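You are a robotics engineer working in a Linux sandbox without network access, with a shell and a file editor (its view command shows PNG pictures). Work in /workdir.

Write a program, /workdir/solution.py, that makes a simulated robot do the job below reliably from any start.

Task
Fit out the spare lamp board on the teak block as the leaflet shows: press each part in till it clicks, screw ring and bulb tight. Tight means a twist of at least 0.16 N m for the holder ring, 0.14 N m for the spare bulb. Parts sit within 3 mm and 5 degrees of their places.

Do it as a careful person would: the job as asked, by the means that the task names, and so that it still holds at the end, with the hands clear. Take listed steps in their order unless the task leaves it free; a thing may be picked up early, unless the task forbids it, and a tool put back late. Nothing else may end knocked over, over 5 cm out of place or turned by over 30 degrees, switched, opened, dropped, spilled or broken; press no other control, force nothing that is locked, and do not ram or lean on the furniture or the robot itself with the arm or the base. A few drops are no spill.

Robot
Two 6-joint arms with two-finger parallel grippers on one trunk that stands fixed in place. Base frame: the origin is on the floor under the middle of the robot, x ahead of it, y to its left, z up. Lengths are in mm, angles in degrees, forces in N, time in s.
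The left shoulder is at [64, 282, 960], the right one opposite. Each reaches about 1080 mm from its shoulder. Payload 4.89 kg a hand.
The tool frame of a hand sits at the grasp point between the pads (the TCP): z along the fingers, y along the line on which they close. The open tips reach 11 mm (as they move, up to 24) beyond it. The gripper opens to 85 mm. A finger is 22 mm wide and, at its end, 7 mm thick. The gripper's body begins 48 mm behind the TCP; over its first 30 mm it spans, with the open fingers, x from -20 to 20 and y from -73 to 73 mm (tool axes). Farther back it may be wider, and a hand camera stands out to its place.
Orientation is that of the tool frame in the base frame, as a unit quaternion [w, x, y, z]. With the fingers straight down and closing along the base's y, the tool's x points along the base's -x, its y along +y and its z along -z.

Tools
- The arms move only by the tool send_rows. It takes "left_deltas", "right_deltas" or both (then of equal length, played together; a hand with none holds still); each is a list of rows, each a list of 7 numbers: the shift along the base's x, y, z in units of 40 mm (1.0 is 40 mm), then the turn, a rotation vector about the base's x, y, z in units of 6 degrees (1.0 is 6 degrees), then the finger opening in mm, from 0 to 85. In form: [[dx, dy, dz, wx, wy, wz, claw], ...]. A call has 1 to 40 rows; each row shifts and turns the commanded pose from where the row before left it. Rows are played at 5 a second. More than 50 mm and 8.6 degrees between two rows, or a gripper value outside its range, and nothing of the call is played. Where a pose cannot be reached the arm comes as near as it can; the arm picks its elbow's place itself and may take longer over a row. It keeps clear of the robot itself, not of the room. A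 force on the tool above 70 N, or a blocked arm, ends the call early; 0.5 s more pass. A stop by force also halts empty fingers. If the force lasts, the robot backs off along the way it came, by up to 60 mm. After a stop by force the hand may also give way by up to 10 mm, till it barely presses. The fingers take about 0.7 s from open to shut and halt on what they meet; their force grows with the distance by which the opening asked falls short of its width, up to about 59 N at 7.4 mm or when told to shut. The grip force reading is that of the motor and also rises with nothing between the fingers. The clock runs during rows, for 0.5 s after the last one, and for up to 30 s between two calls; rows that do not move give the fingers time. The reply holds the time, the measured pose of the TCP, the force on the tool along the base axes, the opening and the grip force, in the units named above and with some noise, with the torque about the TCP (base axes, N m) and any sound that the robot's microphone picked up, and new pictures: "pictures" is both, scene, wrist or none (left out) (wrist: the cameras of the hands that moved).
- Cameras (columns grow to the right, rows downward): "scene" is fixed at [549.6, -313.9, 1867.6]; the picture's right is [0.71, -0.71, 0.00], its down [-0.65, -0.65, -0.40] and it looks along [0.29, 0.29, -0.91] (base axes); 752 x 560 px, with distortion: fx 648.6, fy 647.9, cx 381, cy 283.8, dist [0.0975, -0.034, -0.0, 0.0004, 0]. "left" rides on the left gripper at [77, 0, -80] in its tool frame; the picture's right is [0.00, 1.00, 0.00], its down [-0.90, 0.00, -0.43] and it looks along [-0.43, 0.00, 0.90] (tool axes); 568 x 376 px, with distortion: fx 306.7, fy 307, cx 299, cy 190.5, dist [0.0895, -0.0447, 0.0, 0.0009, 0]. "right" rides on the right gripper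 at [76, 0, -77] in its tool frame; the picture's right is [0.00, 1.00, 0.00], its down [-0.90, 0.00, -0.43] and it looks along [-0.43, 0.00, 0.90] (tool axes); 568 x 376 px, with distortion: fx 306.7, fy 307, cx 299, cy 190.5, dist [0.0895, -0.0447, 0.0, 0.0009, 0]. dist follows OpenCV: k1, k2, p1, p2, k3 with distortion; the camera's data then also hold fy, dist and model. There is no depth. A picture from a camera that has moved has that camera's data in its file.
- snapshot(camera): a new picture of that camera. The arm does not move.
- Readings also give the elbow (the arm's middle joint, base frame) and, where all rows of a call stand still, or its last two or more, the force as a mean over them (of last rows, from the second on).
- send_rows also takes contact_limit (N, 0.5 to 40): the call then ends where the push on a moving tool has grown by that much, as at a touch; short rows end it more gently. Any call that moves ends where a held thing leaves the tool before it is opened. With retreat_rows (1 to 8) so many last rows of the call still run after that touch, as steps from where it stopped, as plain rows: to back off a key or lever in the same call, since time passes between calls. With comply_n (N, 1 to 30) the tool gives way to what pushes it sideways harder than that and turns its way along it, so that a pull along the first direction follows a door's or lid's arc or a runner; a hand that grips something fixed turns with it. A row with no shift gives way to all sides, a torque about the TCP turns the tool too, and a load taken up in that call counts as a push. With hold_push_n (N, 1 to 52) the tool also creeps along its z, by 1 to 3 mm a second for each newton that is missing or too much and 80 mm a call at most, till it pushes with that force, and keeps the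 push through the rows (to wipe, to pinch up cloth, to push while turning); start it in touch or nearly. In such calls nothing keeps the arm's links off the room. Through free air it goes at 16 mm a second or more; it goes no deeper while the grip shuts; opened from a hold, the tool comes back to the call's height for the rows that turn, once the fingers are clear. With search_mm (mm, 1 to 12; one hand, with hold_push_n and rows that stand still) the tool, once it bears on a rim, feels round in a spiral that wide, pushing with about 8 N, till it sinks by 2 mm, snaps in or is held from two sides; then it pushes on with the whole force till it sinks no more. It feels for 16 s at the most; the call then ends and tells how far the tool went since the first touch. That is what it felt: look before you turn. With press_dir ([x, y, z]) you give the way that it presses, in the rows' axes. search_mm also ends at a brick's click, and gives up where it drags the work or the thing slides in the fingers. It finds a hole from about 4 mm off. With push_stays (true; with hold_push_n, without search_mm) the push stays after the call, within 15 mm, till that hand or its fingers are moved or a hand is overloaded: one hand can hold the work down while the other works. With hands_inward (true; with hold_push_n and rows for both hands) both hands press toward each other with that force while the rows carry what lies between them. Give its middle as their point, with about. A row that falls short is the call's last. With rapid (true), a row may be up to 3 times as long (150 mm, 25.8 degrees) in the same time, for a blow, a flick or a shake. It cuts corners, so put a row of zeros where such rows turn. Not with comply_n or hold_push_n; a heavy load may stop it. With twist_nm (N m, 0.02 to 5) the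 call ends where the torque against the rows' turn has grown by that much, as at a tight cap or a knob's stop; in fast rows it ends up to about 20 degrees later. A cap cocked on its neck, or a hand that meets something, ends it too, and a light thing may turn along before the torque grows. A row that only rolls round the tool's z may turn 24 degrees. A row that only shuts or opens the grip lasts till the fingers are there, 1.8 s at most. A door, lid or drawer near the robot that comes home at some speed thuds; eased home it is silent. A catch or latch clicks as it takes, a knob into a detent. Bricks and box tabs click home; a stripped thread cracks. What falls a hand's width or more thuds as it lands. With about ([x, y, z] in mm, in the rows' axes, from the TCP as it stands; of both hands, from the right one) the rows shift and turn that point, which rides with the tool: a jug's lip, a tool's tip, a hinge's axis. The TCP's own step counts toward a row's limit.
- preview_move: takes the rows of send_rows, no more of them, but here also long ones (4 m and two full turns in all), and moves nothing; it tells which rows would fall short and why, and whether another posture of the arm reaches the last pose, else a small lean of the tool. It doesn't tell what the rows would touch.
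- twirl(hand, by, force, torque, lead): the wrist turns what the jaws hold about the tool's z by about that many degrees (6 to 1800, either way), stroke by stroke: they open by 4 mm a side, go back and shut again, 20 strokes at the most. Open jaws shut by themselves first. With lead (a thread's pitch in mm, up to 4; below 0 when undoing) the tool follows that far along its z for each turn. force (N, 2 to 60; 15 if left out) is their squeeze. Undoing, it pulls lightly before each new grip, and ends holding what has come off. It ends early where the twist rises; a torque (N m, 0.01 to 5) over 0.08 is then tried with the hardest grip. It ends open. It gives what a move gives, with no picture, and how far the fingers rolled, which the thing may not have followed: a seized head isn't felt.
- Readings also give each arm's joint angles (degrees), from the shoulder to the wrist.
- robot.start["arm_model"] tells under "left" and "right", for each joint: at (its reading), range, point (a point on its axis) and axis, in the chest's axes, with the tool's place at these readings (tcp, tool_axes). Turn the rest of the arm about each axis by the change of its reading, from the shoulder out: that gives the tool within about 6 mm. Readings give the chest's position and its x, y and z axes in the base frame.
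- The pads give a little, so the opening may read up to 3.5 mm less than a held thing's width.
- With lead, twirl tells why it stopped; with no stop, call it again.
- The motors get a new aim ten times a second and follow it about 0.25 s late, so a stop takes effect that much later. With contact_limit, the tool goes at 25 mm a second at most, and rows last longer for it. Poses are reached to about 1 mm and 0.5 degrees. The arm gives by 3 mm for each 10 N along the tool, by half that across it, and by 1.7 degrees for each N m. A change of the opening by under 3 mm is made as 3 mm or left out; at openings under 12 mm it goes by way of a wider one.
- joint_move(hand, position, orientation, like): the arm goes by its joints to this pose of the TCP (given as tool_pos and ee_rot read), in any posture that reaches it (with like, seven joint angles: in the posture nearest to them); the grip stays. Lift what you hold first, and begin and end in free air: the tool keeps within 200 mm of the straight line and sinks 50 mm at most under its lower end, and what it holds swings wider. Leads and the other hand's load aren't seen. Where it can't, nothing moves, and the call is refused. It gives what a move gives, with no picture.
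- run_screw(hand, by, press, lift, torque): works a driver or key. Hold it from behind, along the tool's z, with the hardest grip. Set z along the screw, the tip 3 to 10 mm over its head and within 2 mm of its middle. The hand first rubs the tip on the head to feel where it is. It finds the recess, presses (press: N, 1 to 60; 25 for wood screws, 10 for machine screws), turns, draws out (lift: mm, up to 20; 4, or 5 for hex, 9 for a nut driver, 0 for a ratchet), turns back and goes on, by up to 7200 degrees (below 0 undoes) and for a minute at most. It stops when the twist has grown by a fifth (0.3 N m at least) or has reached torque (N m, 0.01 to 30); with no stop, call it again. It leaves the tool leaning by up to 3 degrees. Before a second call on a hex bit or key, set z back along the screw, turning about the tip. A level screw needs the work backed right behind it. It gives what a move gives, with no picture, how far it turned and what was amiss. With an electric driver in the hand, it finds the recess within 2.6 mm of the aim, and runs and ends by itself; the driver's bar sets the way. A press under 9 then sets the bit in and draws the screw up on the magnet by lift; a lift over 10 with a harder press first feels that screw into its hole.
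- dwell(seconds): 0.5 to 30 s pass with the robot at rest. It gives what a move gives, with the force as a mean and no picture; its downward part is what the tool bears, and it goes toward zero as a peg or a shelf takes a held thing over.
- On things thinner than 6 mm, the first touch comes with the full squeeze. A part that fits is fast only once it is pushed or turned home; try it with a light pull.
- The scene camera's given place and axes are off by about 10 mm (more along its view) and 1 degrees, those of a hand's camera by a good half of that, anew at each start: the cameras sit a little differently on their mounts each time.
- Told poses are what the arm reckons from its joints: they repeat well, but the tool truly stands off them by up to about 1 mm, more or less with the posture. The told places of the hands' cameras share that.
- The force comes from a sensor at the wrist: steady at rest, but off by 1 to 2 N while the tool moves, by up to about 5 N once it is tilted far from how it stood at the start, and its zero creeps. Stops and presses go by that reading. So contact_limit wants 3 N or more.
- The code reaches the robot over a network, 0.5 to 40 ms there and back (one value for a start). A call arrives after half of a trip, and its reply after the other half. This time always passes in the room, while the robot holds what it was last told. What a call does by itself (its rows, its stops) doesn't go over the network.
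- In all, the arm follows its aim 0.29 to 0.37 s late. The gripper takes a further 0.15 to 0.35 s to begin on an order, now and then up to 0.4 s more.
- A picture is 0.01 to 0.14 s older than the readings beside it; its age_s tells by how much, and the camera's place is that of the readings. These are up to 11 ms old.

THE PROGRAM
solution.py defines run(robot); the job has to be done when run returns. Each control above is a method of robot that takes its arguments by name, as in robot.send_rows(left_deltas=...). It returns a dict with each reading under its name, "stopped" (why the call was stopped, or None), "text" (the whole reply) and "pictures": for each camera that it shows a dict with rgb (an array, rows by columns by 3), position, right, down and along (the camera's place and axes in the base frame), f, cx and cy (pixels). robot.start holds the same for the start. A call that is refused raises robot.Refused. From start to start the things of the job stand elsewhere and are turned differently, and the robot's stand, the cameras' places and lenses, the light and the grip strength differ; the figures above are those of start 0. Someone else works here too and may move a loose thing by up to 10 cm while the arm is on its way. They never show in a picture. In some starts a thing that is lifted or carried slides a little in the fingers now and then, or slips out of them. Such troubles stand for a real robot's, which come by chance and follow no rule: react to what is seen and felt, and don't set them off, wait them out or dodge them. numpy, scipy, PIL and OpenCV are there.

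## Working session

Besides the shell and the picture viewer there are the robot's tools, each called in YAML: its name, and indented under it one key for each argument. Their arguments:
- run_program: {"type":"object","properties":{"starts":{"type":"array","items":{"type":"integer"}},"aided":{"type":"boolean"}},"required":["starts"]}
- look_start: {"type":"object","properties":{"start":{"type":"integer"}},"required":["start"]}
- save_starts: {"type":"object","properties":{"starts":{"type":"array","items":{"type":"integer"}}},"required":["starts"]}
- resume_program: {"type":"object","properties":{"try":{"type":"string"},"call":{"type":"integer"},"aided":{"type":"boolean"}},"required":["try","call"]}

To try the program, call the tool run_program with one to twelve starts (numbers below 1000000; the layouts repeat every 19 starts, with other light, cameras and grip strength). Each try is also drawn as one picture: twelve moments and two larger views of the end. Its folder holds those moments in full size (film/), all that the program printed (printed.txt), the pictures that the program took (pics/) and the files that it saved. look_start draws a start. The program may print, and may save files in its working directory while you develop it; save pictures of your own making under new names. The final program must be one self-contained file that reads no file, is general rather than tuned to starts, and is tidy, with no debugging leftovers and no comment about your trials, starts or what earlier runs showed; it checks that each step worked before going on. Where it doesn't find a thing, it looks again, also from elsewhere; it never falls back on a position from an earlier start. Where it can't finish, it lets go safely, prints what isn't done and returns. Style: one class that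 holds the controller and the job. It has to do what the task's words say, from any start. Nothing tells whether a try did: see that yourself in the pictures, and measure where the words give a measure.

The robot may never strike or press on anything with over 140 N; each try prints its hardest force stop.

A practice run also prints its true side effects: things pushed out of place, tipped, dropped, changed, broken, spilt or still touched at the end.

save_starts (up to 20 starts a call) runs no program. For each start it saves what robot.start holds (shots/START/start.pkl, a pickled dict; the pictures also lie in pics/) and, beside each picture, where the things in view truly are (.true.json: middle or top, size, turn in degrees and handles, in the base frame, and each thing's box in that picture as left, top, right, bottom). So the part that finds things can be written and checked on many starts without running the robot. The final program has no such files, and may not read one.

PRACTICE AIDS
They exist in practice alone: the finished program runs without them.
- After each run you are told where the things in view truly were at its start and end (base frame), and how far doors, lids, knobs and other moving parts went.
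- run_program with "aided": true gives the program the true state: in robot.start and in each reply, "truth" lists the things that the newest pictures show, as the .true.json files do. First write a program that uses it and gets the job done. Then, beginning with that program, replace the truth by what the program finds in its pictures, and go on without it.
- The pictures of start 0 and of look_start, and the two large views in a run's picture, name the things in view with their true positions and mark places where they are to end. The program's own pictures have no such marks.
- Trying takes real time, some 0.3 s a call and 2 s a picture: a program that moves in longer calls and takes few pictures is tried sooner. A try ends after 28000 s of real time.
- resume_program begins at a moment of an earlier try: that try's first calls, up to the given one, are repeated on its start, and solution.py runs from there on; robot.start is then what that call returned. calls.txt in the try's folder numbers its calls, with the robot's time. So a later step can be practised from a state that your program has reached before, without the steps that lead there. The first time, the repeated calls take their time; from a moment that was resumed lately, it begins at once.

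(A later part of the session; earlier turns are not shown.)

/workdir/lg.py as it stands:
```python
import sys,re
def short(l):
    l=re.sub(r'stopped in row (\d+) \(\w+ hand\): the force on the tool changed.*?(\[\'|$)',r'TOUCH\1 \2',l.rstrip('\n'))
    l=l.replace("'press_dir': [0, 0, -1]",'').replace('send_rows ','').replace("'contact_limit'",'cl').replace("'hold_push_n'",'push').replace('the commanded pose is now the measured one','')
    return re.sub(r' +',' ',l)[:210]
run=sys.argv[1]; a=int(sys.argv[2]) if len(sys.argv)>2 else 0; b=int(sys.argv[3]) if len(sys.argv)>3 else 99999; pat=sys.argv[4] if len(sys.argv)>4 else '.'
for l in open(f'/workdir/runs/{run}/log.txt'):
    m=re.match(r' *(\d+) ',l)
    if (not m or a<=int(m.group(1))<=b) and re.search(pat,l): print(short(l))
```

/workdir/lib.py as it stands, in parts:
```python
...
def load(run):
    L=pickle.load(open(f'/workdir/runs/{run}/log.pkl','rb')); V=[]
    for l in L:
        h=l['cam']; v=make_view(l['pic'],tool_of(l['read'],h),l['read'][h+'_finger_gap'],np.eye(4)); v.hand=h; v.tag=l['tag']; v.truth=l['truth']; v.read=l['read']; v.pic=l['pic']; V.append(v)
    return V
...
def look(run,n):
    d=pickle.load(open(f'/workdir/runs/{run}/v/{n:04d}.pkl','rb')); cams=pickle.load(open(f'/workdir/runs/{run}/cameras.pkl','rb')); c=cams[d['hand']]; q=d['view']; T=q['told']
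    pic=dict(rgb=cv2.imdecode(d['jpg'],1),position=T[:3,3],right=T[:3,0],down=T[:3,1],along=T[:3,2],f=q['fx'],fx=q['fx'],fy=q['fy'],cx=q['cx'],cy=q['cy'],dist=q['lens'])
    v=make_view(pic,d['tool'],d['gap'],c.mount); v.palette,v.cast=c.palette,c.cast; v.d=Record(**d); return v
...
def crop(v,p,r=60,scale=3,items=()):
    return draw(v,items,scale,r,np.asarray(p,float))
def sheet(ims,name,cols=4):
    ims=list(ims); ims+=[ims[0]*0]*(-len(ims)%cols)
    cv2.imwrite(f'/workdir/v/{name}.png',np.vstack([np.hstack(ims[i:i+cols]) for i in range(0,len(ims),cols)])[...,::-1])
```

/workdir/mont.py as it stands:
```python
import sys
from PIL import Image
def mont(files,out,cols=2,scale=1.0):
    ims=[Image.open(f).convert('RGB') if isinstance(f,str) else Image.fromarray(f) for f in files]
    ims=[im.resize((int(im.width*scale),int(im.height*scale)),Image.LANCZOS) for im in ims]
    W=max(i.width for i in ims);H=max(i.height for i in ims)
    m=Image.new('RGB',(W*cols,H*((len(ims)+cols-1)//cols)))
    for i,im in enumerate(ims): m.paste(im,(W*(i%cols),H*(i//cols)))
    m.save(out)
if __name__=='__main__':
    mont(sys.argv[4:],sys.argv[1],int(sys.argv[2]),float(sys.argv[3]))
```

```bash
cd /workdir && cat src/i_arm.py src/j_plan.py src/h_height.py
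```

```text
# ---------------------------------------------------------------- the arms and the room they have

SHOULDERS = {hand: np.array([60, 420 * SIDE[hand], 960]) for hand in HANDS}
ARM_OFFSET, HAND_LENGTH, WRIST_LINK, LONGEST_STRETCH = 134, 242, 100, 813
GROUND = make_area(ROOM.low, ROOM.points[-1, -1] + ROOM.cell, ROOM.cell / 2)
RINGS = np.float32([0, 2, 4, 6, 10, 16, 26])


def posture(hand, position, pointing):
    """How an arm stands with its TCP at a position and its fingers pointing one way."""
    wrist = position - HAND_LENGTH * pointing - SHOULDERS[hand]
    heading = np.arctan2(wrist[..., 1], wrist[..., 0]) \
        + SIDE[hand] * np.arcsin(ARM_OFFSET / np.maximum(norm(wrist[..., :2]), ARM_OFFSET))
    out = np.stack([np.cos(heading), np.sin(heading), 0 * heading], -1)
    across = np.cross(Z, out)
    link = unit(np.cross(pointing, across))
    joint = wrist - WRIST_LINK * link
    housings = np.stack([wrist, joint, joint + SIDE[hand] * ARM_OFFSET * across], -2) + SHOULDERS[hand]
    return Record(out=out, link=link, stretch=np.hypot(dot(joint, out), joint[..., 2]), housings=housings)


def roll_of(hand, tools):
    """The angle of the wrist's last joint."""
    link = posture(hand, tools[..., :3, 3], tools[..., :3, 2]).link
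    return np.degrees(np.arctan2(dot(link, tools[..., :3, 1]), -dot(link, tools[..., :3, 0])))


def tool_at(hand, position, pointing, roll):
    """The tool's pose at a roll of the wrist, leaned outward where the arm is too short for it."""
    for _ in range(4):
        arm = posture(hand, position, pointing)
        lean = np.clip(arm.stretch - LONGEST_STRETCH, 0, 40) / 200
        pointing = unit(pointing + arm.out * lean[..., None])
    link = posture(hand, position, pointing).link
    roll = np.radians(roll)[..., None]
    side = np.sin(roll) * link - np.cos(roll) * np.cross(pointing, link)
    return pose(position, np.stack([np.cross(side, pointing), side, pointing], -1))


def moved(hand, tool, offset):
    """A tool's pose shifted, and kept within reach."""
    goal = shifted(tool, offset)
    return tool_at(hand, goal[:3, 3], goal[:3, 2], roll_of(hand, goal))


@lru_cache
def hand_points(narrow, wide):
    """Points on a hand that moves between two openings, with the least and the ample clearance of each."""
    def crate(*spans):
        return lattice(*[np.linspace(*span) for span in spans]).reshape(-1, 3)
    fingers, tip, inner = [], tip_reach(wide), wide / 2
    for gap in (narrow, wide):
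        fingers.append(crate((-11, 11, 5), (gap / 2 + 1, gap / 2 + 7.5, 2), (tip_reach(gap), 0, 1)))
    fingers += [crate((-11, 11, 2), (narrow / 2 + 2, inner + 7.5, 2), (tip - 8, 0, 1)),
                crate((-11, 11, 3), (inner + 15, 0, 1), (tip - 27, tip - 16, 2)),
                crate((-11, 11, 2), (inner, 0, 1), (tip - 27, tip - 16, 2))]
    links = [crate((-19.5, 19.5, 3), (inner, inner + 28, 2), (tip - 52, tip - 38, 2)),
             crate((-19.5, 19.5, 3), (63 + max(wide - 65, 0) / 2, 0, 1), (-80, tip - 62, 2))]
    fingers, links = (np.vstack([*side, np.vstack(side) * [1, -1, 1]]) for side in (fingers, links))
    body = np.vstack([links, crate((-20, 20, 3), (-12, 12, 2), (-48, 0, 1)),
                      crate((70, 102, 3), (-18, 18, 3), (-110, -70, 2)), crate((102, 0, 1), (-18, 18, 3), (-90, 0, 1)),
                      crate((-58, 0, 1), (-16, 16, 3), (-120, -80, 2)),
                      *[42 * circle(10) - back * Z for back in (82, 130, 185)]])
    return np.vstack([table_of(fingers, 2, 6), table_of(body, 6, 16)]).astype(np.float32)


HOUSING = 50 * np.vstack([-Z, unit(circle(5) - Z), circle(6)])


def make_ground(room, things):
    """The top of everything over each cell of the table, and the highest top within each ring round it."""
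    tops = cv2.resize(room, GROUND.size[::-1], interpolation=cv2.INTER_NEAREST)
    for thing in things:
        stamp(tops, GROUND, *thing)
    layers = [cv2.morphologyEx(tops, cv2.MORPH_CLOSE, np.ones((3, 3), np.uint8))]
    for step in np.diff(RINGS):
        layers.append(cv2.dilate(layers[-1], disc(step / GROUND.cell + 0.3)))
    return np.dstack(layers)


def tops_under(ground, points):
    cells = np.rint((points[..., :2] - GROUND.low.astype(np.float32)) / GROUND.cell).astype(np.int32)
    index = np.ravel_multi_index((cells[..., 0], cells[..., 1]), GROUND.size, mode="clip")
    return ground.reshape(-1, len(RINGS)).take(index, 0)


def clearance(ground, points):
    """About how far points are from everything, up to the widest ring."""
    tops = tops_under(ground, points)
    clear = np.minimum(points[..., 2] - tops[..., 0], RINGS[-1])
    for ring, inner in enumerate(RINGS[:-1], 1):
        clear = np.minimum(clear, np.maximum(points[..., 2] - tops[..., ring], inner + 1))
    return clear


def crowding(value, ample, least):
    """A cost that grows from 0 at an ample value to 1 at the least that will do, and is endless beyond."""
    share = np.maximum((ample - value) / (ample - least), 0)
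    return np.where(share > 1, np.inf, share ** 2)


def pose_costs(tools, points, ground, rise):
    """For each hand, how awkward or tight tool poses are; the arm has to reach a rise over them, too."""
    costs = np.zeros((len(HANDS), len(tools)))
    for cost, hand in zip(costs, HANDS):
        arm = posture(hand, tools[:, :3, 3], tools[:, :3, 2])
        stretch = np.maximum(arm.stretch, posture(hand, tools[:, :3, 3] + rise * Z, tools[:, :3, 2]).stretch)
        cost += crowding(stretch, LONGEST_STRETCH - 35, LONGEST_STRETCH) + crowding(stretch, 350, 250)
        cost += crowding(np.abs(roll_of(hand, tools)), 100, 167) / 2
        usable = np.isfinite(cost)
        housings = arm.housings[usable, :, None] + HOUSING
        cost[usable] += crowding(clearance(ground, housings).min((1, 2)), 26, 10)
    usable = np.isfinite(costs).any(0)
    clear = clearance(ground, carry(tools[usable].astype(np.float32), points[:, :3]))
    costs[:, usable] += 2 * crowding(clear, points[:, 4], points[:, 3]).max(1)
    return costs


def route(hand, start, end, ground, points, headroom):
    """Tool poses from one pose to another, raised so that the given points of the tool pass over everything."""
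    ends = np.array([start, end])
    rolls = roll_of(hand, ends)
    count = max(norm(end[:3, 3] - start[:3, 3]) / 20, (np.ptp(rolls) + angle_between(*ends[:, :3, 2])) / 8)
    share = np.linspace(0, 1, int(count) + 2)
    position, pointing, roll = (first + np.multiply.outer(share, last - first)
                                for first, last in (ends[:, :3, 3], ends[:, :3, 2], rolls))
    lift = np.zeros(len(share))
    for _ in range(3):
        tools = tool_at(hand, position + np.outer(lift, Z), unit(pointing), roll)
        housings = posture(hand, tools[:, :3, 3], tools[:, :3, 2]).housings[:, :, None] + HOUSING
        swept = np.hstack([carry(tools, points), housings.reshape(len(tools), -1, 3)])
        need = lift + (tops_under(ground, swept)[..., -2] + headroom - swept[..., 2]).max(1)
        slope = 15 * np.maximum(np.abs(np.subtract.outer(share, share)) * (len(share) - 1) - 1, 0)
        lift = np.clip((need - slope).max(1), lift, 220)
    return [*tool_at(hand, position + np.outer(lift, Z), unit(pointing), roll), end]


def looking_at(target, distance, heading, pitch):
    """The tool's pose whose camera looks at a target, so many degrees off straight down."""
    rotation = turn(heading * Z) @ turn((25.5 - pitch) * Y) @ DOWN
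    return pose(target - rotation @ carry(CAMERA, distance * Z), rotation)


def viewpoints(target, ground, radius):
    """Poses from which the cameras may look at a thing of some size, and their costs for each hand."""
    choices = np.array(list(product((150, 195, 250), range(0, 360, 30), (45, 30, 15))))
    tools = np.array([looking_at(target, distance + radius, *angles) for distance, *angles in choices])
    eyes = (tools @ CAMERA)[:, :3, 3]
    sight = target + (eyes - target)[:, None] * np.linspace(0.1, 0.9, 25)[:, None]
    screened = (clearance(ground, sight) < 0).any(1)
    points = hand_points(85, 85) + np.float32([0, 0, 0, 10, 10])
    return tools, pose_costs(tools, points, ground, 0) + 4 * screened + choices @ [1 / 60, 0, -1 / 30]


# ---------------------------------------------------------------- holding the parts

FACES = {  # the boxes by whose faces a part can be held: closing axes, width, length, bottom, top, cost
    "switch": (((X, Y), 24, 50, 17, 26, 0), ((Z,), 14, 20, 0, 31, 3)),
    "socket": (((X, Y), 48, 56, 16, 34, 0), ((Z,), 42, 42, 0, 34, 1)),
    "regulator": (((X, Y), 38, 50, 17, 27, 0), ((Z,), 6, 6, 0, 37, 3)),
    "holder": (((Y,), 2, 36, 21, 44, 0), ((Y,), 2, 56, 13, 19, 1.5), ((Z,), 26, 26, 0, 44, 1)),
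    "fuse base": (((X, Y), 28, 58, 16, 31, 0), ((Z,), 22, 44, 0, 31, 1)),
    "lens": (((Y,), 2, 21.8, 14, 22.7, 0), ((Z,), 6, 6, 0, 32, 3)),
    "carrier": (((X, Y), 22, 52, 12, 27, 0),),
    "cap": (((Y,), 2, 24.6, 1, 17, 0), ((Z,), 16, 16, 0, 18, 1)),
    "ring": (((Y,), 2, 46.2, 0, 18, 0),),
    "adaptor": (((X, Y), 38, 28, 16, 44, 0), ((Z,), 38, 28, 15.2, 45, 1)),
    "bulb": (((Y,), 4, 54.4, 66, 76, 0),)}
RESTS = {  # which way of a part may point up when it is set down between two holds, and the cost
    "switch": ((Z, 0), ((1, 0, 0.1), 0), ((-1, 0, 0.1), 0)),
    "socket": ((Z, 0), (X, 1)), "regulator": ((Z, 0), ((1, 0, 0.1), 1)),
    "holder": ((Z, 0), ((1, 0, -0.3), 3)), "fuse base": ((Z, 0), (X, 0)),
    "lens": ((Z, 0.5), (X, 3)), "carrier": ((X, 0), (-Z, 0)), "cap": ((Z, 0), (X, 3)), "ring": ((Z, 0),),
    "adaptor": ((Y, 0), (X, 0.5)), "bulb": (((1, 0, 0.23), 2),)}
PRESSES = {  # how the fingertips press a part: closing axis (None: any), opening, height, cost
    "switch": ((Y, 32, 27, 0), (None, 0, 31, 2)), "socket": ((None, 16, 34, 0),),
    "regulator": ((None, 14, 27.7, 0),), "holder": ((None, 25, 44, 0),), "fuse base": ((None, 0, 31, 0),),
    "lens": ((None, 0, 32, 0),), "carrier": ((None, 0, 29, 0),), "cap": ((None, 0, 18, 0),),
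    "adaptor": ((None, 0, 45, 0),)}
TWISTS = {"ring": (46.2, (7,)), "bulb": (54.4, (60, 52))}  # the width, and heights at which the fingertips may end
STEEPEST, HOP, BATCH = 64, 3.0, 1000


def make_holds(rows):
    """Ways to set the hand to a part: the tool's pose in the part's axes, the opening and the cost of each."""
    poses, widths, costs = map(np.array, zip(*rows))
    return Record(poses=poses, widths=widths, costs=costs)


def tool_on(tip, axis, pointing, gap):
    """The tool's pose from the middle between its fingertips."""
    return pose(tip - tip_reach(gap) * pointing, np.array([np.cross(axis, pointing), axis, pointing]).T)


def face_holds(shape, axis, size, middle, cost):
    """The holds on two faces of a box whose pads cover enough of them and touch nothing else of the part."""
    width, spans = size @ axis, size * (1 - axis)
    face = lattice(*[np.linspace(-span, span, 9 if span else 1) / 2 for span in spans]).reshape(-1, 3)
    hand, rows = hand_points(width + 2, width + 2), []
    for angle in range(0, 360, 10):
        pointing = turn(angle * axis) @ (X if axis[2] else Z)
        across = np.cross(axis, pointing)
        shifts = np.array(list(product((-7, -3.5, 0, 2.5, 5, 8, 11), (-5, 0, 5))))
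        tips = shifts @ [pointing, across]
        inside = np.minimum((tips[:, None] - face) @ pointing, 11 - np.abs((tips[:, None] - face) @ across))
        covers = np.clip(inside / 3.5, 0, 1).mean(1)
        covers /= min(covers.max(), 220 / spans[spans > 0].prod())
        for (cover, tip), way in product(zip(covers, tips), (axis, -axis)):
            tool = tool_on(middle + tip, way, pointing, width)
            if cover > 0.3 and (distance_to(shape, carry(tool, hand[:, :3])) > hand[:, 3] - 2).all():
                rows.append((tool, width, cost + 6 * max(1 - cover, 0) ** 2 + abs(tip @ across) / 40
                             + max(4 - tip @ pointing, 0) / 12))
    return rows


@lru_cache
def grips(kind):
    shape = SHAPES[kind]
    return make_holds([row for axes, width, length, bottom, top, cost in FACES[kind] for axis in axes
                       for row in face_holds(shape, axis, np.array([width, length, top - bottom]),
                                             (bottom + top) / 2 * Z - shape.middle, cost)])


@lru_cache
def presses(kind):
    """The holds that set the lowest edge of the fingertips on the middle of a part's top."""
    rows = []
    for along, gap, height, cost in PRESSES[kind]:
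        for axis, angle in product(circle(12) if along is None else (along, -along), range(-40, 41, 10)):
            pointing = turn(angle * axis) @ -Z
            across = np.cross(axis, pointing)
            tip = height * Z - SHAPES[kind].middle + 11 * np.sign(round(across[2], 3)) * across
            rows.append((tool_on(tip, axis, pointing, gap), gap, cost + abs(angle) / 20))
    return make_holds(rows)


@lru_cache
def twists(kind):
    """The holds from straight above, or all but, in which a part is screwed down."""
    width, heights = TWISTS[kind]
    return make_holds([(tool_on(height * Z - SHAPES[kind].middle, axis, turn(lean * axis) @ -Z, width), width,
                        abs(lean) + (heights[0] - height) / 10)
                       for height, axis, lean in product(heights, circle(12), (0, 1.5, -1.5, 3, -3))])


def alike(kind, place):
    """A part's place turned in all the ways that leave it as it is; for a round one, the first has its y level."""
    folds = SHAPES[kind].folds
    start = 0 if folds else np.degrees(np.arctan2(place[2, 1], place[2, 0]))
    return place @ pose(rotation=turn(np.outer(start + np.arange(0, 360, 360 / (folds or 24)), Z)))


def hold_costs(holds, places, ground, play, fine=False, rise=20):
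    """The cost of each hold for each hand at each of a part's places, with the fingers opened by a play.

    Fine work wants the camera to look down on the part.
    """
    costs = np.full((len(HANDS), len(places), len(holds.costs)), np.inf, np.float32)
    steepness = angle_between(places[:, None, 2, :3], -holds.poses[:, :3, 2])
    for width in np.unique(holds.widths):
        pairs = np.argwhere((steepness < STEEPEST) & (holds.widths == width))
        for first in range(0, len(pairs), BATCH):
            place, hold = pairs[first:first + BATCH].T
            tools = places[place] @ holds.poses[hold]
            costs[:, place, hold] = pose_costs(tools, hand_points(width, min(width + play, 85)), ground, rise) \
                + holds.costs[hold] + (steepness[place, hold] / 55) ** 2 + (tools[:, 2, 1] * 3) ** 2 \
                + fine * (np.minimum(tools[:, 2, 0], 0) * 3) ** 2
    return costs


def free_spots(kind, ground, supports):
    """Spots with room to set a part down; supports are masks of level tops with their heights."""
    found = []
    for mask, height in supports:
        room = cv2.distanceTransform((mask & (ground[..., 0] < height + 1)).astype(np.uint8), cv2.DIST_L2, 5)
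        room = room[::5, ::5] * GROUND.cell
        points = GROUND.points[::5, ::5] + height * Z
        ample = room > SHAPES[kind].radius * 0.8 + 6
        worth = np.minimum(room, 60) - np.maximum(points[..., 0] - 720, 0) / 8 - np.abs(points[..., 1]) / 40
        found += zip(worth[ample], points[ample])
    spots = []
    for _, point in sorted(found, key=lambda spot: -spot[0]):
        if len(spots) < 9 and all(norm(point - spot) > 85 for spot in spots):
            spots.append(point)
    return spots


def resting_places(kind, spots):
    """The stops at which a part may be set down: each has equal places, their costs and the fingers' play."""
    shape, stops = SHAPES[kind], []
    for (up, cost), spot in product(RESTS[kind], spots):
        up = unit(up)
        for heading in range(0, 30 if shape.folds == 0 and up[2] > 0.99 else 360, 30):
            place = pose(spot - (shape.hull @ up).min() * Z, turn(heading * Z) @ turn(swing(up, Z)))
            places = alike(kind, place)
            places = places[np.abs(places[:, 2, 1]) < 0.1] if shape.folds == 0 else places
            stops.append(Record(places=places, costs=np.full(len(places), HOP + cost), final=False))
    return stops


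def stop_costs(holds, stop, ground):
    """The cost of each hold for each hand at each place of a stop, with all that follows from there."""
    return hold_costs(holds, stop.places, ground, 8 if stop.final else 12, stop.final) + stop.costs[:, None]


def chain(kind, goal, stops, ground):
    """The cost of bringing a part to its goal from each hold in each hand, by way of up to two stops.

    The stops' costs grow by what is left to do from them.
    """
    holds = grips(kind)
    left = stop_costs(holds, goal, ground).min(1)
    if stops:
        there = np.array([hold_costs(holds, stop.places, ground, 12).min(1) for stop in stops])
        tolls = np.array([stop.costs[0] for stop in stops])
        for _ in range(2):
            onward = tolls + (there + left).min((1, 2))
            left = np.minimum(left, (there + onward[:, None, None]).min(0))
        for stop, cost in zip(stops, onward):
            stop.costs[:] = cost
    return left


# ---------------------------------------------------------------- the height of everything on the table

ROOM = make_area((300, -840), (1300, 840), 4.0)
HEIGHTS = np.r_[0:40:4, 40:96:8, 96:160:12]


def mismatch_volume(views, table):
    """For each cell and height, how much the views disagree that a surface lies there, and how many see it."""
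    looks = []
    for view in views:
        tint = tints(cv2.GaussianBlur(view.rgb, (0, 0), 1.3)) - np.float32(view.cast)
        detail = tint[..., 2] - cv2.GaussianBlur(tint[..., 2], (0, 0), 6)
        looks.append(np.dstack([tint[..., 0] * 0.5, tint[..., 1], detail, view.free.astype(np.float32)]))
    cost, count = np.zeros((2, *ROOM.size, len(HEIGHTS)), np.float32)
    for k, height in enumerate(HEIGHTS):
        flats = [sample(look, from_above(view, ROOM, table + height)) for view, look in zip(views, looks)]
        valid = [(flat[..., 3] > 0.99).astype(np.float32) for flat in flats]
        seen = sum(valid)
        mean = sum(flat * ok[..., None] for flat, ok in zip(flats, valid)) / np.maximum(seen, 1)[..., None]
        off = sum(np.minimum(cv2.transform(cv2.absdiff(flat, mean), np.float32([[1, 1, 1, 0]])), 0.2) * ok
                  for flat, ok in zip(flats, valid))
        cost[..., k], count[..., k] = cv2.blur((off + 0.08) / np.maximum(seen, 1), (3, 3)), seen
    return cost, count


def smoothed_choice(cost, step, jump):
    """The best height of each cell where changes between neighbours cost something."""
    total = np.zeros_like(cost)
    for axis, way in product((0, 1), (1, -1)):
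        source, sums = (np.moveaxis(volume, axis, 0)[::way] for volume in (cost, total))
        run = np.zeros_like(source[0])
        for line, out in zip(source, sums):
            run -= run.min(-1, keepdims=True)
            best = np.minimum(run, jump)
            best[:, 1:] = np.minimum(best[:, 1:], run[:, :-1] + step)
            best[:, :-1] = np.minimum(best[:, :-1], run[:, 1:] + step)
            run = line + best
            out += run
    return total.argmin(-1)


def stamp(heights, area, shape, place):
    """Raises a height map to the top of a thing."""
    points = carry(place, shape.points)
    cells = np.round((points[:, :2] - area.low) / area.cell).astype(int)
    inside = ((cells >= 0) & (cells < area.size)).all(1)
    np.maximum.at(heights, tuple(cells[inside].T), points[inside, 2])


def disc(radius):
    steps = np.arange(-int(radius), int(radius) + 1)
    return (norm(lattice(steps, steps)) <= radius).astype(np.uint8)


def room_heights(views, table, known):
    """The height of all but the known things, and where the table is bare.

    What the views do not settle behind the table's front edge is taken to rise steeply.
    """
    cost, count = mismatch_volume(views, table)
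    choice = smoothed_choice(cost, 0.02, 0.15)
    misfit, seen = (np.take_along_axis(volume, choice[..., None], 2)[..., 0] for volume in (cost, count))
    heights, sure = HEIGHTS[choice].astype(np.float32), (seen >= 2) & (misfit < 0.1)
    covered = np.zeros(ROOM.size, np.float32)
    for thing in known:
        stamp(covered, ROOM, *thing)
    covered = cv2.dilate(covered, disc(6)) > 0
    top = ndimage.binary_opening(sure & (heights <= 4), disc(2))
    behind = np.maximum.accumulate(top | covered)
    bare = top & (heights == 0)
    heights = cv2.morphologyEx(heights * (sure & behind & ~covered), cv2.MORPH_OPEN, disc(2))
    settled = ndimage.binary_closing(sure | covered | ~behind, disc(4)) | ~behind
    settled = ndimage.binary_opening(settled, disc(3)) | ~behind
    for i in range(1, len(heights)):
        rising = ~settled[i] | (heights[i - 1] > 150)
        heights[i, rising] = np.minimum(heights[i - 1, rising] + 2.5 * ROOM.cell, 300)
    return heights, bare
```

```bash
cd /workdir && cat > t1.py <<'EOF'
from lib import *
ims=[]
for n in (463,465,506,508,510,520,522,524):
    v=look('014_start17',n); ims.append(crop(v,(690,-470,765),110,1.4))
    print(n,[(t['name'],t['centre'],t['yaw']) for t in v.d.truth if 'plug' in t['name'] or 'bulb' in t['name'] or 'adap' in t['name']])
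sheet(ims,'a')
EOF
python t1.py; grep -h plug shots/17/*.json | head -0; python - <<'EOF'
import json,glob
for s in range(19):
    seen={}
    for f in glob.glob(f'/workdir/shots/{s}/**/*.true.json',recursive=True):
        d=json.load(open(f)); d=d if isinstance(d,list) else d.get('things',d)
        for t in d:
            if 'plug' in t['name']: seen[t['name']]=t['centre']
    print(s,seen)
EOF
```

```text
463 [('two pin adaptor', [615.0, -426.0, 782.0], 169.0), ('spare bulb', [712.0, -439.0, 785.0], -21.0)]
465 [('two pin adaptor', [615.0, -426.0, 782.0], 169.0), ('spare bulb', [712.0, -439.0, 785.0], -21.0)]
506 [('two pin adaptor', [761.0, 46.0, 822.0], 76.0), ('spare bulb', [712.0, -439.0, 785.0], -21.0), ('charging plug', [708.0, -487.0, 763.0], -154.0)]
508 [('two pin adaptor', [761.0, 46.0, 822.0], 76.0), ('spare bulb', [712.0, -439.0, 785.0], -21.0), ('charging plug', [708.0, -487.0, 763.0], -154.0)]
510 [('two pin adaptor', [761.0, 46.0, 822.0], 76.0), ('spare bulb', [712.0, -439.0, 785.0], -21.0), ('charging plug', [708.0, -487.0, 763.0], -154.0)]
520 [('two pin adaptor', [761.0, 46.0, 822.0], 76.0), ('spare bulb', [701.0, -457.0, 783.0], -76.0), ('charging plug', [685.0, -499.0, 764.0], 127.0)]
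522 [('two pin adaptor', [761.0, 46.0, 822.0], 76.0), ('spare bulb', [701.0, -457.0, 783.0], -76.0), ('charging plug', [685.0, -499.0, 764.0], 127.0)]
524 [('two pin adaptor', [761.0, 46.0, 822.0], 76.0), ('spare bulb', [701.0, -457.0, 783.0], -76.0), ('charging plug', [685.0, -499.0, 764.0], 127.0)]
0 {}
1 {}
2 {}
3 {}
4 {}
5 {}
6 {}
7 {'charging plug': [858.0, -387.0, 763.0]}
8 {}
9 {}
10 {}
11 {}
12 {'charging plug': [858.0, -537.0, 763.0]}
13 {}
14 {}
15 {}
16 {}
17 {}
18 {}grep: shots/17/*.json: No such file or directory
```

View /workdir/v/a.png

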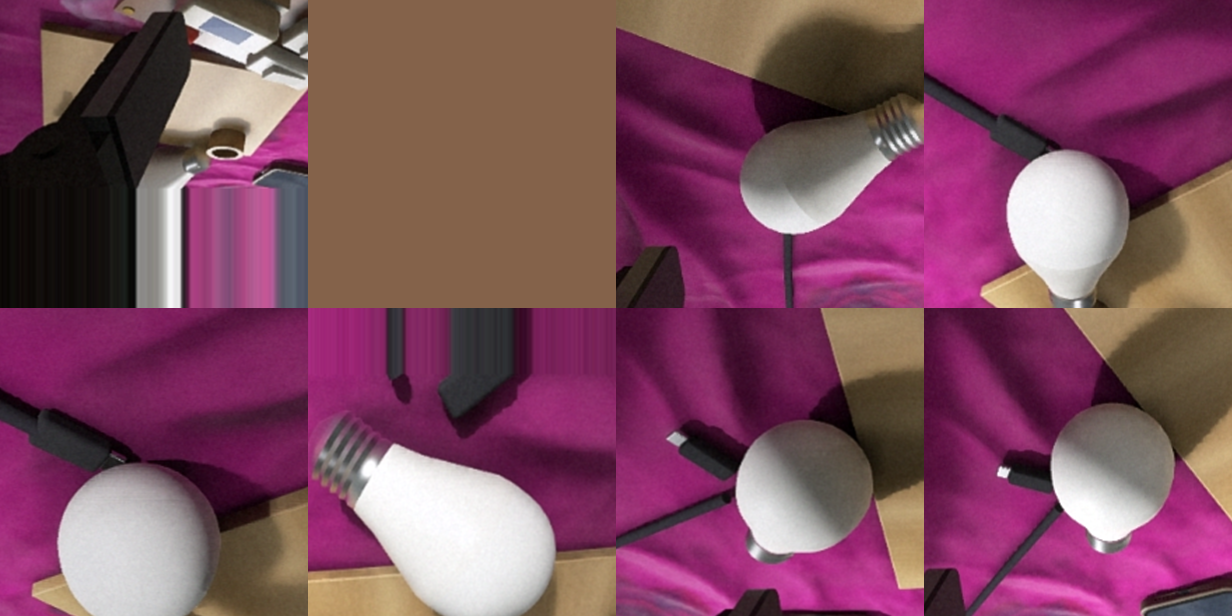

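```bash
cd /workdir && python lg.py 014_start1 512 585 'plan|pick|TROUBLE|locate|cl: 6'; echo; python lg.py 014_start2 40 240 'plan|pick|TROUBLE|locate|cl: 6|feel|load|stop|DONE'; python lg.py 014_start2 578 620 'plan|pick|TROUBLE|locate|cl|feel|load|stop|DONE|push'
```

```text
 512 1114 locate ring right [768.9 -53.7 815.2] up[-0.0, -0.01, 1.0] score 0.45 moved 5.7 1deg err[ 0.9 -0.7 2.2] 1 0
 516 1124 locate adaptor right [ 701.2 -404. 783.5] up[0.0, 1.0, 0.0] score 0.52 moved 0.3 0deg err[ 0.2 -1. 1.5] -0 0
 516 1124 plan right t0hi w29.8 open43.8 cost 7.0 stops 216 cpu4.4
 522 1140 pick gap 44.1 hover-correction [-0. 0.2 -0.1 0. -0.1 -0.1]
 522 1140 TROUBLE the fingers did not get a proper hold of the adaptor
 527 1149 locate adaptor right [ 700.3 -401.4 783.5] up[-0.01, 1.0, 0.01] score 0.46 moved 2.9 3deg err[ 0.3 -1.4 1.5] -0 0
 527 1149 plan right t0hi w29.8 open43.8 cost 7.1 stops 216 cpu3.9
 533 1164 pick gap 43.8 hover-correction [ 0.1 -0.1 -0.1 0.1 -0.3 0.1]
 533 1164 TROUBLE the fingers did not get a proper hold of the adaptor
 538 1172 locate adaptor right [ 700. -398.7 783.6] up[0.0, -1.0, -0.0] score 0.49 moved 2.9 3deg err[ 1. -1.7 1.6] 0 0
 538 1172 plan right t10hi w29.8 open43.8 cost 7.5 stops 216 cpu4.2
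 544 1188 pick gap 43.8 hover-correction [ 0.1 0.1 -0.1 -0. 0.3 0.2]
 544 1188 TROUBLE the fingers did not get a proper hold of the adaptor
 549 1196 locate adaptor right [ 700.9 -394.3 783.7] up[-0.01, 1.0, 0.0] score 0.51 moved 4.6 3deg err[ 0.9 -1.3 1.7] -0 0
 549 1196 plan right t0hi w29.8 open43.8 cost 7.4 stops 216 cpu4.4
 555 1212 pick gap 44.4 hover-correction [ 0. -0.1 -0.2 0.3 0.1 0.1]
 555 1212 TROUBLE the fingers did not get a proper hold of the adaptor
 560 1220 locate adaptor right [ 700.7 -388.6 783.7] up[-0.0, 1.0, -0.0] score 0.49 moved 6.0 1deg err[ 0.7 -0.6 1.7] 0 0
 560 1220 plan right t10lo w29.8 open43.8 cost 7.2 stops 216 cpu4.2
 566 1236 pick gap 44.1 hover-correction [-0. -0.1 -0.1 -0.2 -0. -0.1]
 566 1236 TROUBLE the fingers did not get a proper hold of the adaptor
 571 1244 locate adaptor right [ 690.3 -386. 782.4] up[0.36, -0.93, -0.03] score 0.52 moved 10.8 7deg err[ 0.3 -1. 2.4] 1 0
 571 1244 plan right t46lo w38.0 open52.0 cost 4.9 stops 0 cpu0.2
 578 1262 pick gap 38.1 hover-correction [-0.1 0. 0.1 -0.1 -0.2 -1. ]

 47 112 locate switch right [650.5 311.9 781.3] up[1.0, -0.0, 0.01] score 0.65 moved 2.0 1deg rocker 15 err[-0.5 -0.1 1.3] -1 0
 47 112 plan right t29lo w50.0 open64.0 cost 6.7 stops 324 cpu2.8
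 49 122 pick gap 64.5 hover-correction [0. 0. 0. 0. 0. 0.]
 49 122 TROUBLE the switch is no longer where it was
 58 138 locate switch right [719.5 243.2 781.3] up[0.97, 0.0, 0.23] score 0.65 moved 97.4 13deg rocker 11 err[-0.5 0.2 1.3] -1 0
 58 138 plan right t17lo w50.0 open64.0 cost 10.3 stops 324 cpu2.9
 65 153 pick gap 50.0 hover-correction [-0. -0. -0.1 0. 0.3 0.2]
 65 153 stop hop [ 640. -520. 776.1] up[0.0, 0.0, 1.0] t60hi
 68 163 load d[-3.9 -0. 0.6] r[-0. -0.8 -0. ] scores [0.28, 0.05, 0.45, 0.12, 0.26, 0.28] err[ 1.6 1. -2.4] -1 0
 68 163 stop hop [ 640. -520. 776.1] up[0.0, 0.0, 1.0] t61hi
 70 165 load d[-2.1 -0. 0.5] r[-0. 11.6 -0. ] scores [0.57, 0.27, 0.16, 0.33, 0.58, 0.22] err[ 1.6 1.8 -1.3] 11 0 WRONG
 70 165 stop hop [ 640. -520. 776.1] up[0.0, 0.0, 1.0] t48hi
 72 171 load d[-2.2 -0. 0.4] r[-0. 12. -0.] scores [0.64, 0.23, 0.29, 0.32, 0.46, 0.52] err[-1.4 0.6 -0.3] -14 -0 WRONG
 74 174 {cl: 3.5} [660.6, -519.1, 796.6] F[-2.5, -3.0, 0.9] M-0.37 g50.0 TOUCH4 
 74 174 feel short 4.6 off [0.6 0.9 4.4]
 80 185 locate switch right [ 646.1 -520.1 777.3] up[0.0, -0.01, 1.0] score 0.50 moved 5.7 1deg rocker 9 err[ 0.1 -0.1 1.3] 1 0
 80 185 plan right t1hi w24.0 open38.0 cost 0.6 stops 0 cpu0.1
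 87 196 pick gap 24.0 hover-correction [-0.1 0.1 0.1 -0.2 -0.4 0.1]
 87 196 stop SEAT [687.9 -88.3 801.6] up[0.0, 0.0, 1.0] t0hi depth 10.5
 89 202 load d[0.5 0. 0.3] r[ 0. -0.3 -0. ] scores [0.57, 0.14, 0.25, 0.21, 0.32, 0.3] err[0.3 0.7 1.5] -1 -0
 91 204 load d[ 0.6 -0. 0.3] r[-0. -0.5 -0. ] scores [0.64, 0.18, 0.29, 0.33, 0.23, 0.31] err[0.6 0.1 1.4] -1 0
 98 216 locate switch right [687.9 -88.1 798.4] up[0.02, -0.01, 1.0] score 0.70 moved 3.8 1deg rocker 7 err[ 0.9 -0.1 1.4] 1 -0
 100 223 {cl: 4} [688.5, -88.0, 832.1] F[-0.7, 0.1, 1.1] M0.01 g32.1 TOUCH6 
 100 223 feel short 5.8 off [ 0.7 -0. 5.7]
 104 230 {} [687.9, -88.5, 843.5] F[-0.3, -0.3, -0.2] M-0.01 g30.0 stopped in row 3 (right hand): the held thing left the tool; 
 105 232 DONE switch 232s cpu 39
 110 249 locate switch left [675.6 391.1 780. ] up[1.0, 0.0, 0.02] score 0.63 moved 0.9 1deg rocker 15 err[ 0.6 0.1 -0. ] -1 0
 110 249 plan left t39lo w50.0 open64.0 cost 6.3 stops 324 cpu2.8
 117 263 pick gap 50.0 hover-correction [ 0.1 -0.2 0. 0.9 0.6 0.1]
 117 263 stop hop [710. 530. 776.1] up[0.0, 0.0, 1.0] t50hi
 119 269 load d[-0.3 0. -0.3] r[ 0. 0. -0.] scores [0.6, 0.27, 0.17, 0.31, 0.46, 0.33] err[1.4 0.2 0.3] -1 -0
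 121 272 {cl: 3.5} [709.8, 544.6, 788.4] F[1.6, 0.8, 0.6] M-0.18 g50.0 TOUCH4 
 121 272 feel short 4.0 off [-0.2 -0.1 3.9]
 127 284 locate switch left [710.8 529.5 776.2] up[0.01, -0.0, 1.0] score 0.56 moved 1.2 1deg rocker 11 err[ 0.8 -0.5 0.2] 0 -0
 127 284 plan left t0hi w50.0 open64.0 cost 0.5 stops 0 cpu0.1
 134 298 pick gap 50.0 hover-correction [ 0. 0. 0. 0.1 -0.4 0.1]
 134 298 stop SEAT [720.5 -64.9 802.3] up[0.0, -0.0, 1.0] t0hi depth 10.5
 136 305 load d[-0.3 -0. -0.1] r[-0. 0.2 0. ] scores [0.52, 0.12, 0.08, 0.07, 0.25, 0.26] err[ 0.9 -1. 0.7] 0 0
 138 307 load d[-0.3 -0. -0.3] r[-0. 0.1 0. ] scores [0.54, 0.13, 0.12, 0.19, 0.33, 0.28] err[ 0.5 -0.5 0.6] 0 -0
 148 322 locate switch left [721.1 -65.2 797.5] up[0.01, -0.01, 1.0] score 0.65 moved 4.0 1deg rocker 8 err[ 1.1 -0.2 0.5] 1 -0
 150 330 {cl: 4} [720.8, -65.7, 831.7] F[-0.1, -0.1, 1.9] M0.0 g31.6 TOUCH6 
 150 330 feel short 6.1 off [-0.2 -0.4 6.1]
 154 336 DONE switch 104s cpu 44
 158 348 locate switch left [795.6 327.5 779.5] up[1.0, -0.0, 0.03] score 0.54 moved 0.8 1deg rocker 8 err[ 0.6 -0.5 -0.5] -2 0
 158 348 plan left t28lo w50.0 open58.0 cost 9.7 stops 324 cpu3.5
 162 359 {cl: 6} [802.1, 334.4, 804.2] F[0.2, 0.8, 1.6] M0.02 g58.1 TOUCH5 
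 162 359 feel short 5.5 off [-0.1 -0.2 5.5]
 162 359 pick gap 58.1 hover-correction [ 0.5 0. -0.3 -0.4 -0.4 0.3]
 162 359 TROUBLE the fingers met something on their way to the switch
 167 367 locate switch left [795.7 327.5 780.2] up[1.0, -0.01, 0.02] score 0.53 moved 0.4 0deg rocker 8 err[ 0.7 -0.5 0.2] -1 0
 167 367 plan left t29lo w50.0 open58.0 cost 9.7 stops 324 cpu3.2
 171 380 {cl: 6} [801.8, 334.6, 804.7] F[0.7, 0.4, 1.5] M-0.01 g58.1 TOUCH5 
 171 380 feel short 5.7 off [-0.7 -0.3 5.7]
 171 380 pick gap 58.1 hover-correction [ 0.1 0. 0.1 0.3 0.1 -0.2]
 171 380 TROUBLE the fingers met something on their way to the switch
 176 388 locate switch left [795.8 327.3 780.4] up[1.0, -0.01, 0.02] score 0.54 moved 0.2 0deg rocker 6 err[ 0.8 -0.7 0.4] -1 0
 176 388 plan left t29lo w50.0 open58.0 cost 9.6 stops 324 cpu3.0
 180 400 {cl: 6} [806.0, 337.4, 803.0] F[0.9, 0.3, 1.0] M-0.03 g58.1 TOUCH5 
 180 400 feel short 6.5 off [ 0.7 -0.8 6.4]
 180 400 pick gap 58.1 hover-correction [-0. -0.1 0.1 0.3 0. -0.4]
 180 400 TROUBLE the fingers met something on their way to the switch
 185 409 locate switch left [795.9 327.3 780.1] up[1.0, -0.0, 0.02] score 0.54 moved 0.4 0deg rocker 7 err[ 0.9 -0.7 0.1] -1 0
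 185 409 plan left t49hi w50.0 open58.0 cost 10.6 stops 324 cpu3.0
 189 420 {cl: 6} [809.4, 342.3, 798.5] F[1.9, 1.1, 0.4] M-0.08 g58.1 TOUCH5 
 189 420 feel short 6.1 off [0.7 0.2 6.1]
 189 420 pick gap 58.1 hover-correction [ 0.1 -0.4 0.2 0.1 0.3 -0.1]
 189 420 TROUBLE the fingers met something on their way to the switch
 194 431 locate switch left [795.2 327.4 780.2] up[1.0, 0.02, 0.03] score 0.64 moved 0.6 1deg rocker 3 err[ 0.2 -0.6 0.2] -2 0
 194 431 plan left t28lo w50.0 open58.0 cost 9.9 stops 324 cpu3.2
 199 448 {cl: 6} [803.1, 334.9, 804.5] F[0.6, 0.7, 1.9] M-0.02 g58.1 TOUCH5 
 199 448 feel short 6.0 off [1. 0.2 5.9]
 199 448 pick gap 58.1 hover-correction [-0.2 0. 0. 0.5 -0.7 1.3]
 199 448 TROUBLE the fingers met something on their way to the switch
 204 456 locate switch left [795.8 327.5 780.3] up[1.0, -0.0, 0.02] score 0.55 moved 0.6 1deg rocker 8 err[ 0.8 -0.5 0.3] -1 0
 204 456 plan left t49hi w50.0 open58.0 cost 10.0 stops 324 cpu2.8
 208 467 {cl: 6} [808.8, 342.6, 798.7] F[1.5, 0.8, -0.2] M-0.08 g58.1 TOUCH5 
 208 467 feel short 5.9 off [0.1 0.2 5.9]
 208 467 pick gap 58.1 hover-correction [ 0.2 -0.3 0.4 0. 0.2 -0.1]
 208 467 TROUBLE the fingers met something on their way to the switch
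 213 477 locate switch left [795.4 327.5 780. ] up[1.0, -0.0, 0.03] score 0.51 moved 0.8 0deg rocker 6 err[ 0.4 -0.5 -0. ] -2 0
 213 477 plan left t38lo w50.0 open58.0 cost 10.7 stops 324 cpu2.9
 220 492 pick gap 50.0 hover-correction [ 0.1 -0. -0.1 -0.1 -0.7 -0.2]
 220 492 stop hop [690. 270. 784.1] up[0.0, 0.0, 1.0] t50hi
 222 499 load d[-0.4 0. -0.1] r[0. 0.3 0. ] scores [0.62, 0.27, 0.09, 0.23, 0.51, 0.33] err[ 1.5 -0.7 0.3] -0 0
 224 502 {cl: 3.5} [704.7, 279.2, 799.1] F[2.0, 0.7, 1.1] M-0.02 g50.0 TOUCH5 
 224 502 feel short 4.9 off [-0.1 0.7 4.8]
 230 513 locate switch left [690.8 270.5 784.2] up[0.02, -0.01, 1.0] score 0.62 moved 1.2 1deg rocker 10 err[ 0.8 -0.5 0.2] 1 -0
 230 513 plan left t9hi w50.0 open64.0 cost 1.1 stops 0 cpu0.1
 237 525 pick gap 50.0 hover-correction [-0.2 -0.1 0.1 0.2 0.1 -0.2]
 237 525 stop SEAT [753.8 -42.3 806. ] up[0.0, 0.0, 1.0] t10hi depth 6.0
 239 530 load d[-0.1 0. -0.2] r[-0. 0.1 0. ] scores [0.6, 0.09, 0.26, 0.15, 0.24, 0.51] err[ 1.5 -0.6 0.5] -1 -0
 578 1277 locate ring right [756.3 54.3 815. ] up[0.01, -0.01, 1.0] score 0.50 moved 5.8 1deg err[0.3 0.3 2. ] 1 0
 578 1277 DONE ring 152s cpu 107
 582 1288 locate adaptor right [ 635.5 -352.4 783.5] up[0.0, 1.0, 0.01] score 0.48 moved 0.5 0deg err[0.5 0.6 1.5] -0 0
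 582 1288 plan right t0hi w29.8 open43.8 cost 6.9 stops 216 cpu6.3
 588 1307 pick gap 43.5 hover-correction [-0.1 -0.2 0.2 0.5 0.3 0.3]
 588 1307 TROUBLE the fingers did not get a proper hold of the adaptor
 593 1315 locate adaptor right [ 638.1 -358.5 783.2] up[0.01, 1.0, 0.01] score 0.59 moved 6.4 1deg err[0.1 0.5 1.2] -1 0
 593 1315 plan right t39lo w38.0 open52.0 cost 5.6 stops 216 cpu5.7
 600 1331 pick gap 38.1 hover-correction [-0. 0.1 -0.1 0.3 0.3 -0.1]
 600 1331 stop SEAT [846.1 23.2 823.9] up[0.0, -0.0, 1.0] t50hi depth 14.2
 602 1337 load d[ 0.5 -0. 0.3] r[-0. -0.5 -0. ] scores [0.84, 0.04, 0.06, 0.37, 0.36, 0.2] err[0. 0.3 2. ] 1 0
 604 1339 load d[ 0.5 -0. 0.4] r[-0. -0.6 -0. ] scores [0.76, 0.09, 0.01, 0.03, 0.38, 0.24] err[0.1 0.7 1.8] 0 0
 612 1348 {cl: 5} [836.3, 36.5, 865.5] F[4.2, -0.2, 1.4] M-0.27 g38.1 TOUCH4 
 612 1348 feel short 14.0 off [-0.1 0. 14. ]
 613 1350 {cl: 12} [836.0, 36.9, 865.4] F[4.3, -0.3, 2.2] M-0.3 g38.1 TOUCH7 
 613 1350 feel short 19.9 off [-0.3 0.4 19.9]
 614 1355 {push: 10, 'search_mm': 4, } [835.3, 39.1, 860.1] F[4.5, -1.0, 1.1] M-0.26 g38.1 stopped in row 3 (right hand): it sank and bears again, or is held from two sides; ['the right tool went since the firs
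 615 1356 {cl: 3} [835.3, 39.1, 860.1] F[4.3, -1.2, 1.3] M-0.25 g38.1 TOUCH3 
 615 1356 feel short 6.0 off [0. 0. 6.]
```

```bash
cd /workdir && cat src/d_parts.py src/g_judge.py
```

```text
# ---------------------------------------------------------------- the things of the job

BLOCK = make_shape(
    1, [box("teak", 256, 150, 0, BLOCK_HEIGHT, 0.3)],
    [mark("any", BLOCK_HEIGHT, *opening) for opening in (
        ((-103, -39), 19.2, 37.2), ((-63, -39), 19.2, 37.2), ((-23, -39), 19.2, 37.2), ((27, -39), 33.2, 37.2),
        ((90, -39), 43.2, 43.2), ((-103, 38), 7.55), ((-50, 38), 23.2, 45.2), ((35, 38), 15.55))]
    + [mark("white", BLOCK_HEIGHT, (98, 46), 44.4, 26.4)])
SHAPES = {
    "block": BLOCK,
    "switch board": make_shape(
        1, [box("pine", 280, 180, 0, BOARD_THICKNESS), rod("pine", 11, 8, 15, bore=8, at=(95, 45))]
        + [box("pine", 4, 44, 8, 20, at=(x, 45)) for x in (14.5, 25.5)]),
    "lamp board": make_shape(
        1, [box("pine", 200, 220, 0, BOARD_THICKNESS), rod("pine", 19, 8, 26, bore=14.5, at=(50, 70))]
        + [box("pine", 36, 4, 8, 26, at=(46, y)) for y in (-68.5, -81.5)]),
    "switch": make_shape(1, [box("dark", 18, 36, 0, 16, 1), box("white", 24, 50, 16, 27, 2),
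                          box("white", 14, 28, 25.4, 30.4, 0.7, slope=7.4)]),
    "socket": make_shape(2, [box("dark", 42, 42, 0, 16, 1), box("white", 48, 56, 16, 34, 0.3)],
                         [mark("any", 34, (x, 0), 2.7) for x in (-9.5, 9.5)]),
    "regulator": make_shape(2, [box("dark", 32, 36, 0, 16, 1), box("grey", 38, 50, 16, 27.7, 2.2), rod("any", 3, 27.7, 37)],
                            [mark("white", 27.7, spot[:2], 1) for spot in 16 * circle(8)]),
    "holder": make_shape(0, [rod("dark", 13.8, 0, 11), rod("cream", 28, 11, 20, 2), rod("cream", 18, 20, 44, bore=13.9)],
                         [mark("any", 20, (0, 0), 13.9)]),
    "fuse base": make_shape(2, [box("dark", 22, 44, 0, 16, 1), box("cream", 28, 58, 16, 31, 0.3)],
                            [mark("any", 31, (0, y), 3.4, 9.6) for y in (-14, 14)]),
    "lens": make_shape(0, [rod("dark", 6.9, 0, 14), rod("dark", 10.9, 14, 22.7), lathe("red", [(0, 22.7), *arch(9.1, 22.7, 32)])]),
    "carrier": make_shape(2, [box("cream", 22, 52, 10, 29, 3)] + [box("brass", 1.6, 8, 0, 10, at=(0, y)) for y in (-14, 14)],
                          [mark("blue", 29, (0, 0), 14, 24)]),
    "cap": make_shape(0, [rod("dark", 12.3, 0, 18, 1.2)], [mark("grey", 18, (0, 0), 8.1)]),
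    "ring": make_shape(0, [rod("brown", 23.1, 0, 18, bore=18.4)]),
    "adaptor": make_shape(2, [box("blue", 38, 28, 15.2, 45, 1.3)] + [
        lathe("brass", [(0, 0), (1, 0.2), (1.9, 1.6), (1.9, 15.2), (0, 15.2)], at=(x, 0)) for x in (-9.5, 9.5)],
        [mark("any", 45, (x, 0), 2.7) for x in (-9.5, 9.5)]),
    "bulb": make_shape(0, [
        lathe("any", [(0, 0), (6.5, 0), (13.1, 6.5), (13.1, 23.5), (0, 23.5)]),
        lathe("white", [(0, 23.5), (12.9, 23.5), (24.5, 55), (26.9, 63), *arch(27.2, 72.5, 100)])]),
}


def views_of(place, views, count):
    """The views that show a place best."""
    def worth(view):
        spots = carry(inverse(view.pose), place[:3, 3] + 20 * circle(6))
        return sample(view.free, project(view, spots), cv2.INTER_NEAREST).mean() * (spots[0, 2] > 30) / norm(spots[0])
    return sorted((view for view in views if worth(view) > 0), key=worth, reverse=True)[:count]


def likeness(shape, place, views, screens=()):
    """How well the pictures bear out a thing at a place, by its edges and by its paints (each 0 to 1)."""
    total, weight = np.zeros(2), 0.1
    for view in views:
        line = sighted(shape, place, view, screens)
        skin = facing_skin(shape, carry(inverse(place), view.pose[:3, 3]), 80)
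        skin = skin[in_sight(carry(place, skin[:, :3]), view, screens)]
        if len(line.points) > 8 and len(skin) > 8:
            merit = edge_search(view, place, line, 1.2)[1]
            colours = sample(view.rgb, pixels_of(view, carry(place, skin[:, :3])))
            paint = view.palette[tint_bins(colours[None])[0], skin[:, 6].astype(int)]
            total += len(skin) / 80 * np.array([merit @ line.weights / line.weights.sum(), paint.mean()])
            weight += len(skin) / 80
    return total / weight


def score_of(shape, place, views, screens=()):
    edges, paints = likeness(shape, place, views, screens)
    return float(edges * (0.3 + paints))


def settle(shape, place, views, screens=(), reaches=(4, 3, 2, 2, 1.5, 1), hold=UNHELD):
    """A guessed place fitted to the pictures, and its score."""
    place = refine(shape, place, views, reaches, screens, hold)[0]
    return Record(place=place, score=score_of(shape, place, views, screens))


def rocker_evidence(place, views, screens):
    """How much better a switch's rocker fits as it is placed than turned end for end."""
    shape, sums = SHAPES["switch"], []
    for guess, view in product((place, place @ pose(rotation=turn(180 * Z))), views):
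        line = sighted(shape, guess, view, screens)
        rocker = (line.points + shape.middle)[:, 2] > 27.3
        sums.append(edge_search(view, guess, line, 1.2)[1] @ (line.weights * rocker) if rocker.any() else 0)
    return sum(sums[:len(views)]) - sum(sums[len(views):])


def mistakable(shape, place):
    """A place, and the places that look much like it: the same bulk turned another way."""
    bulk = max(shape.solids, key=lambda solid: len(solid.skin)).skin[:, :3] - shape.middle
    heart, size = (bulk.max(0) + bulk.min(0)) / 2, np.ptp(bulk, axis=0)
    out, seen = [], set()
    for rotation in sorted(Rotation.create_group("O").as_matrix().round(), key=lambda r: -np.trace(r)):
        kind = (*rotation[:, 2], *(rotation[:, 0] if shape.folds == 1 else np.abs(rotation[:, 0]) * shape.folds))
        if kind not in seen and np.abs(np.abs(rotation) @ size - size).max() < 11:
            seen.add(kind)
            out.append(place @ pose(heart - rotation @ heart, rotation))
    return out


def overlap(one, here, other, there):
    """How deep two things reach into each other."""
    apart = norm(here[:3, 3] - there[:3, 3])
    if apart > one.radius + other.radius:
        return 0.0
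    if one is other and apart < 12:
        return one.radius
    between = inverse(there) @ here
    return -min(distance_to(other, carry(between, one.points[::3])).min(),
                distance_to(one, carry(inverse(between), other.points[::3])).min(), 0)


def best_reading(shape, places, views, screens=()):
    """The best fit from guessed places and from the look-alikes of the best of them."""
    def best(guesses):
        return max((settle(shape, guess, views, screens) for guess in guesses), key=lambda fit: fit.score)
    fit = best(mistakable(shape, best(places).place))
    if shape is SHAPES["switch"] and rocker_evidence(fit.place, views, screens) < 0:
        fit.place = fit.place @ pose(rotation=turn(180 * Z))
    if shape is SHAPES["ring"] and fit.place[2, 2] < 0:
        fit.place = fit.place @ pose(rotation=DOWN)
    return fit


def near(shape, place, things):
    """The things that stand close enough to another to hide some of it."""
    return [(other, where) for other, where in things if norm((where - place)[:3, 3]) < shape.radius + other.radius + 50]


def discover(kinds, views, area, table, known, hints=(), supports=(0, BOARD_THICKNESS)):
    """Finds a thing of each listed kind in an area, clear of the known ones; hints are things that may be there."""
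    field = evidence(views, area, table, LEVELS)
    waiting = {kind: candidates(kind, field, 30, supports) for kind in set(kinds)}
    kinds, taken, found = list(kinds), list(known), []

    def offer(kind, places):
        fit = best_reading(SHAPES[kind], places, views_of(places[0], views, 5), near(SHAPES[kind], places[0], known))
        return Record(kind=kind, place=fit.place, score=fit.score, tries=0, presses=0, seated=False)

    def free(kind, place, depth):
        return all(overlap(SHAPES[kind], place, shape, where) < depth
                   + HOLE_DEPTH * (shape is BLOCK and (place - where)[2, 3] > BLOCK_HEIGHT / 2 - 3) for shape, where in taken)

    def fits(part):
        hinted = any(hint.kind == part.kind and norm((hint.place - part.place)[:3, 3]) < 6 for hint in hints)
        return free(part.kind, part.place, 12 if hinted else 5)

    offers = [offer(hint.kind, [hint.place]) for hint in hints if hint.kind in kinds]
    for least, count in ((0.5, 0), (0.42, 2), (0.33, 4), (0.24, 6)):
        for kind in sorted(set(kinds)):
            left = count + kinds.count(kind)
            while left and waiting[kind]:
                places = [place for place in waiting[kind].pop(0) if free(kind, place, 7)][:6]
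                if places:
                    left -= 1
                    offers.append(offer(kind, places))
        for part in sorted(offers, key=lambda part: -part.score):
            if part.kind in kinds and part.score > least and fits(part):
                kinds.remove(part.kind)
                taken.append((SHAPES[part.kind], part.place))
                found.append(part)
    return found
```

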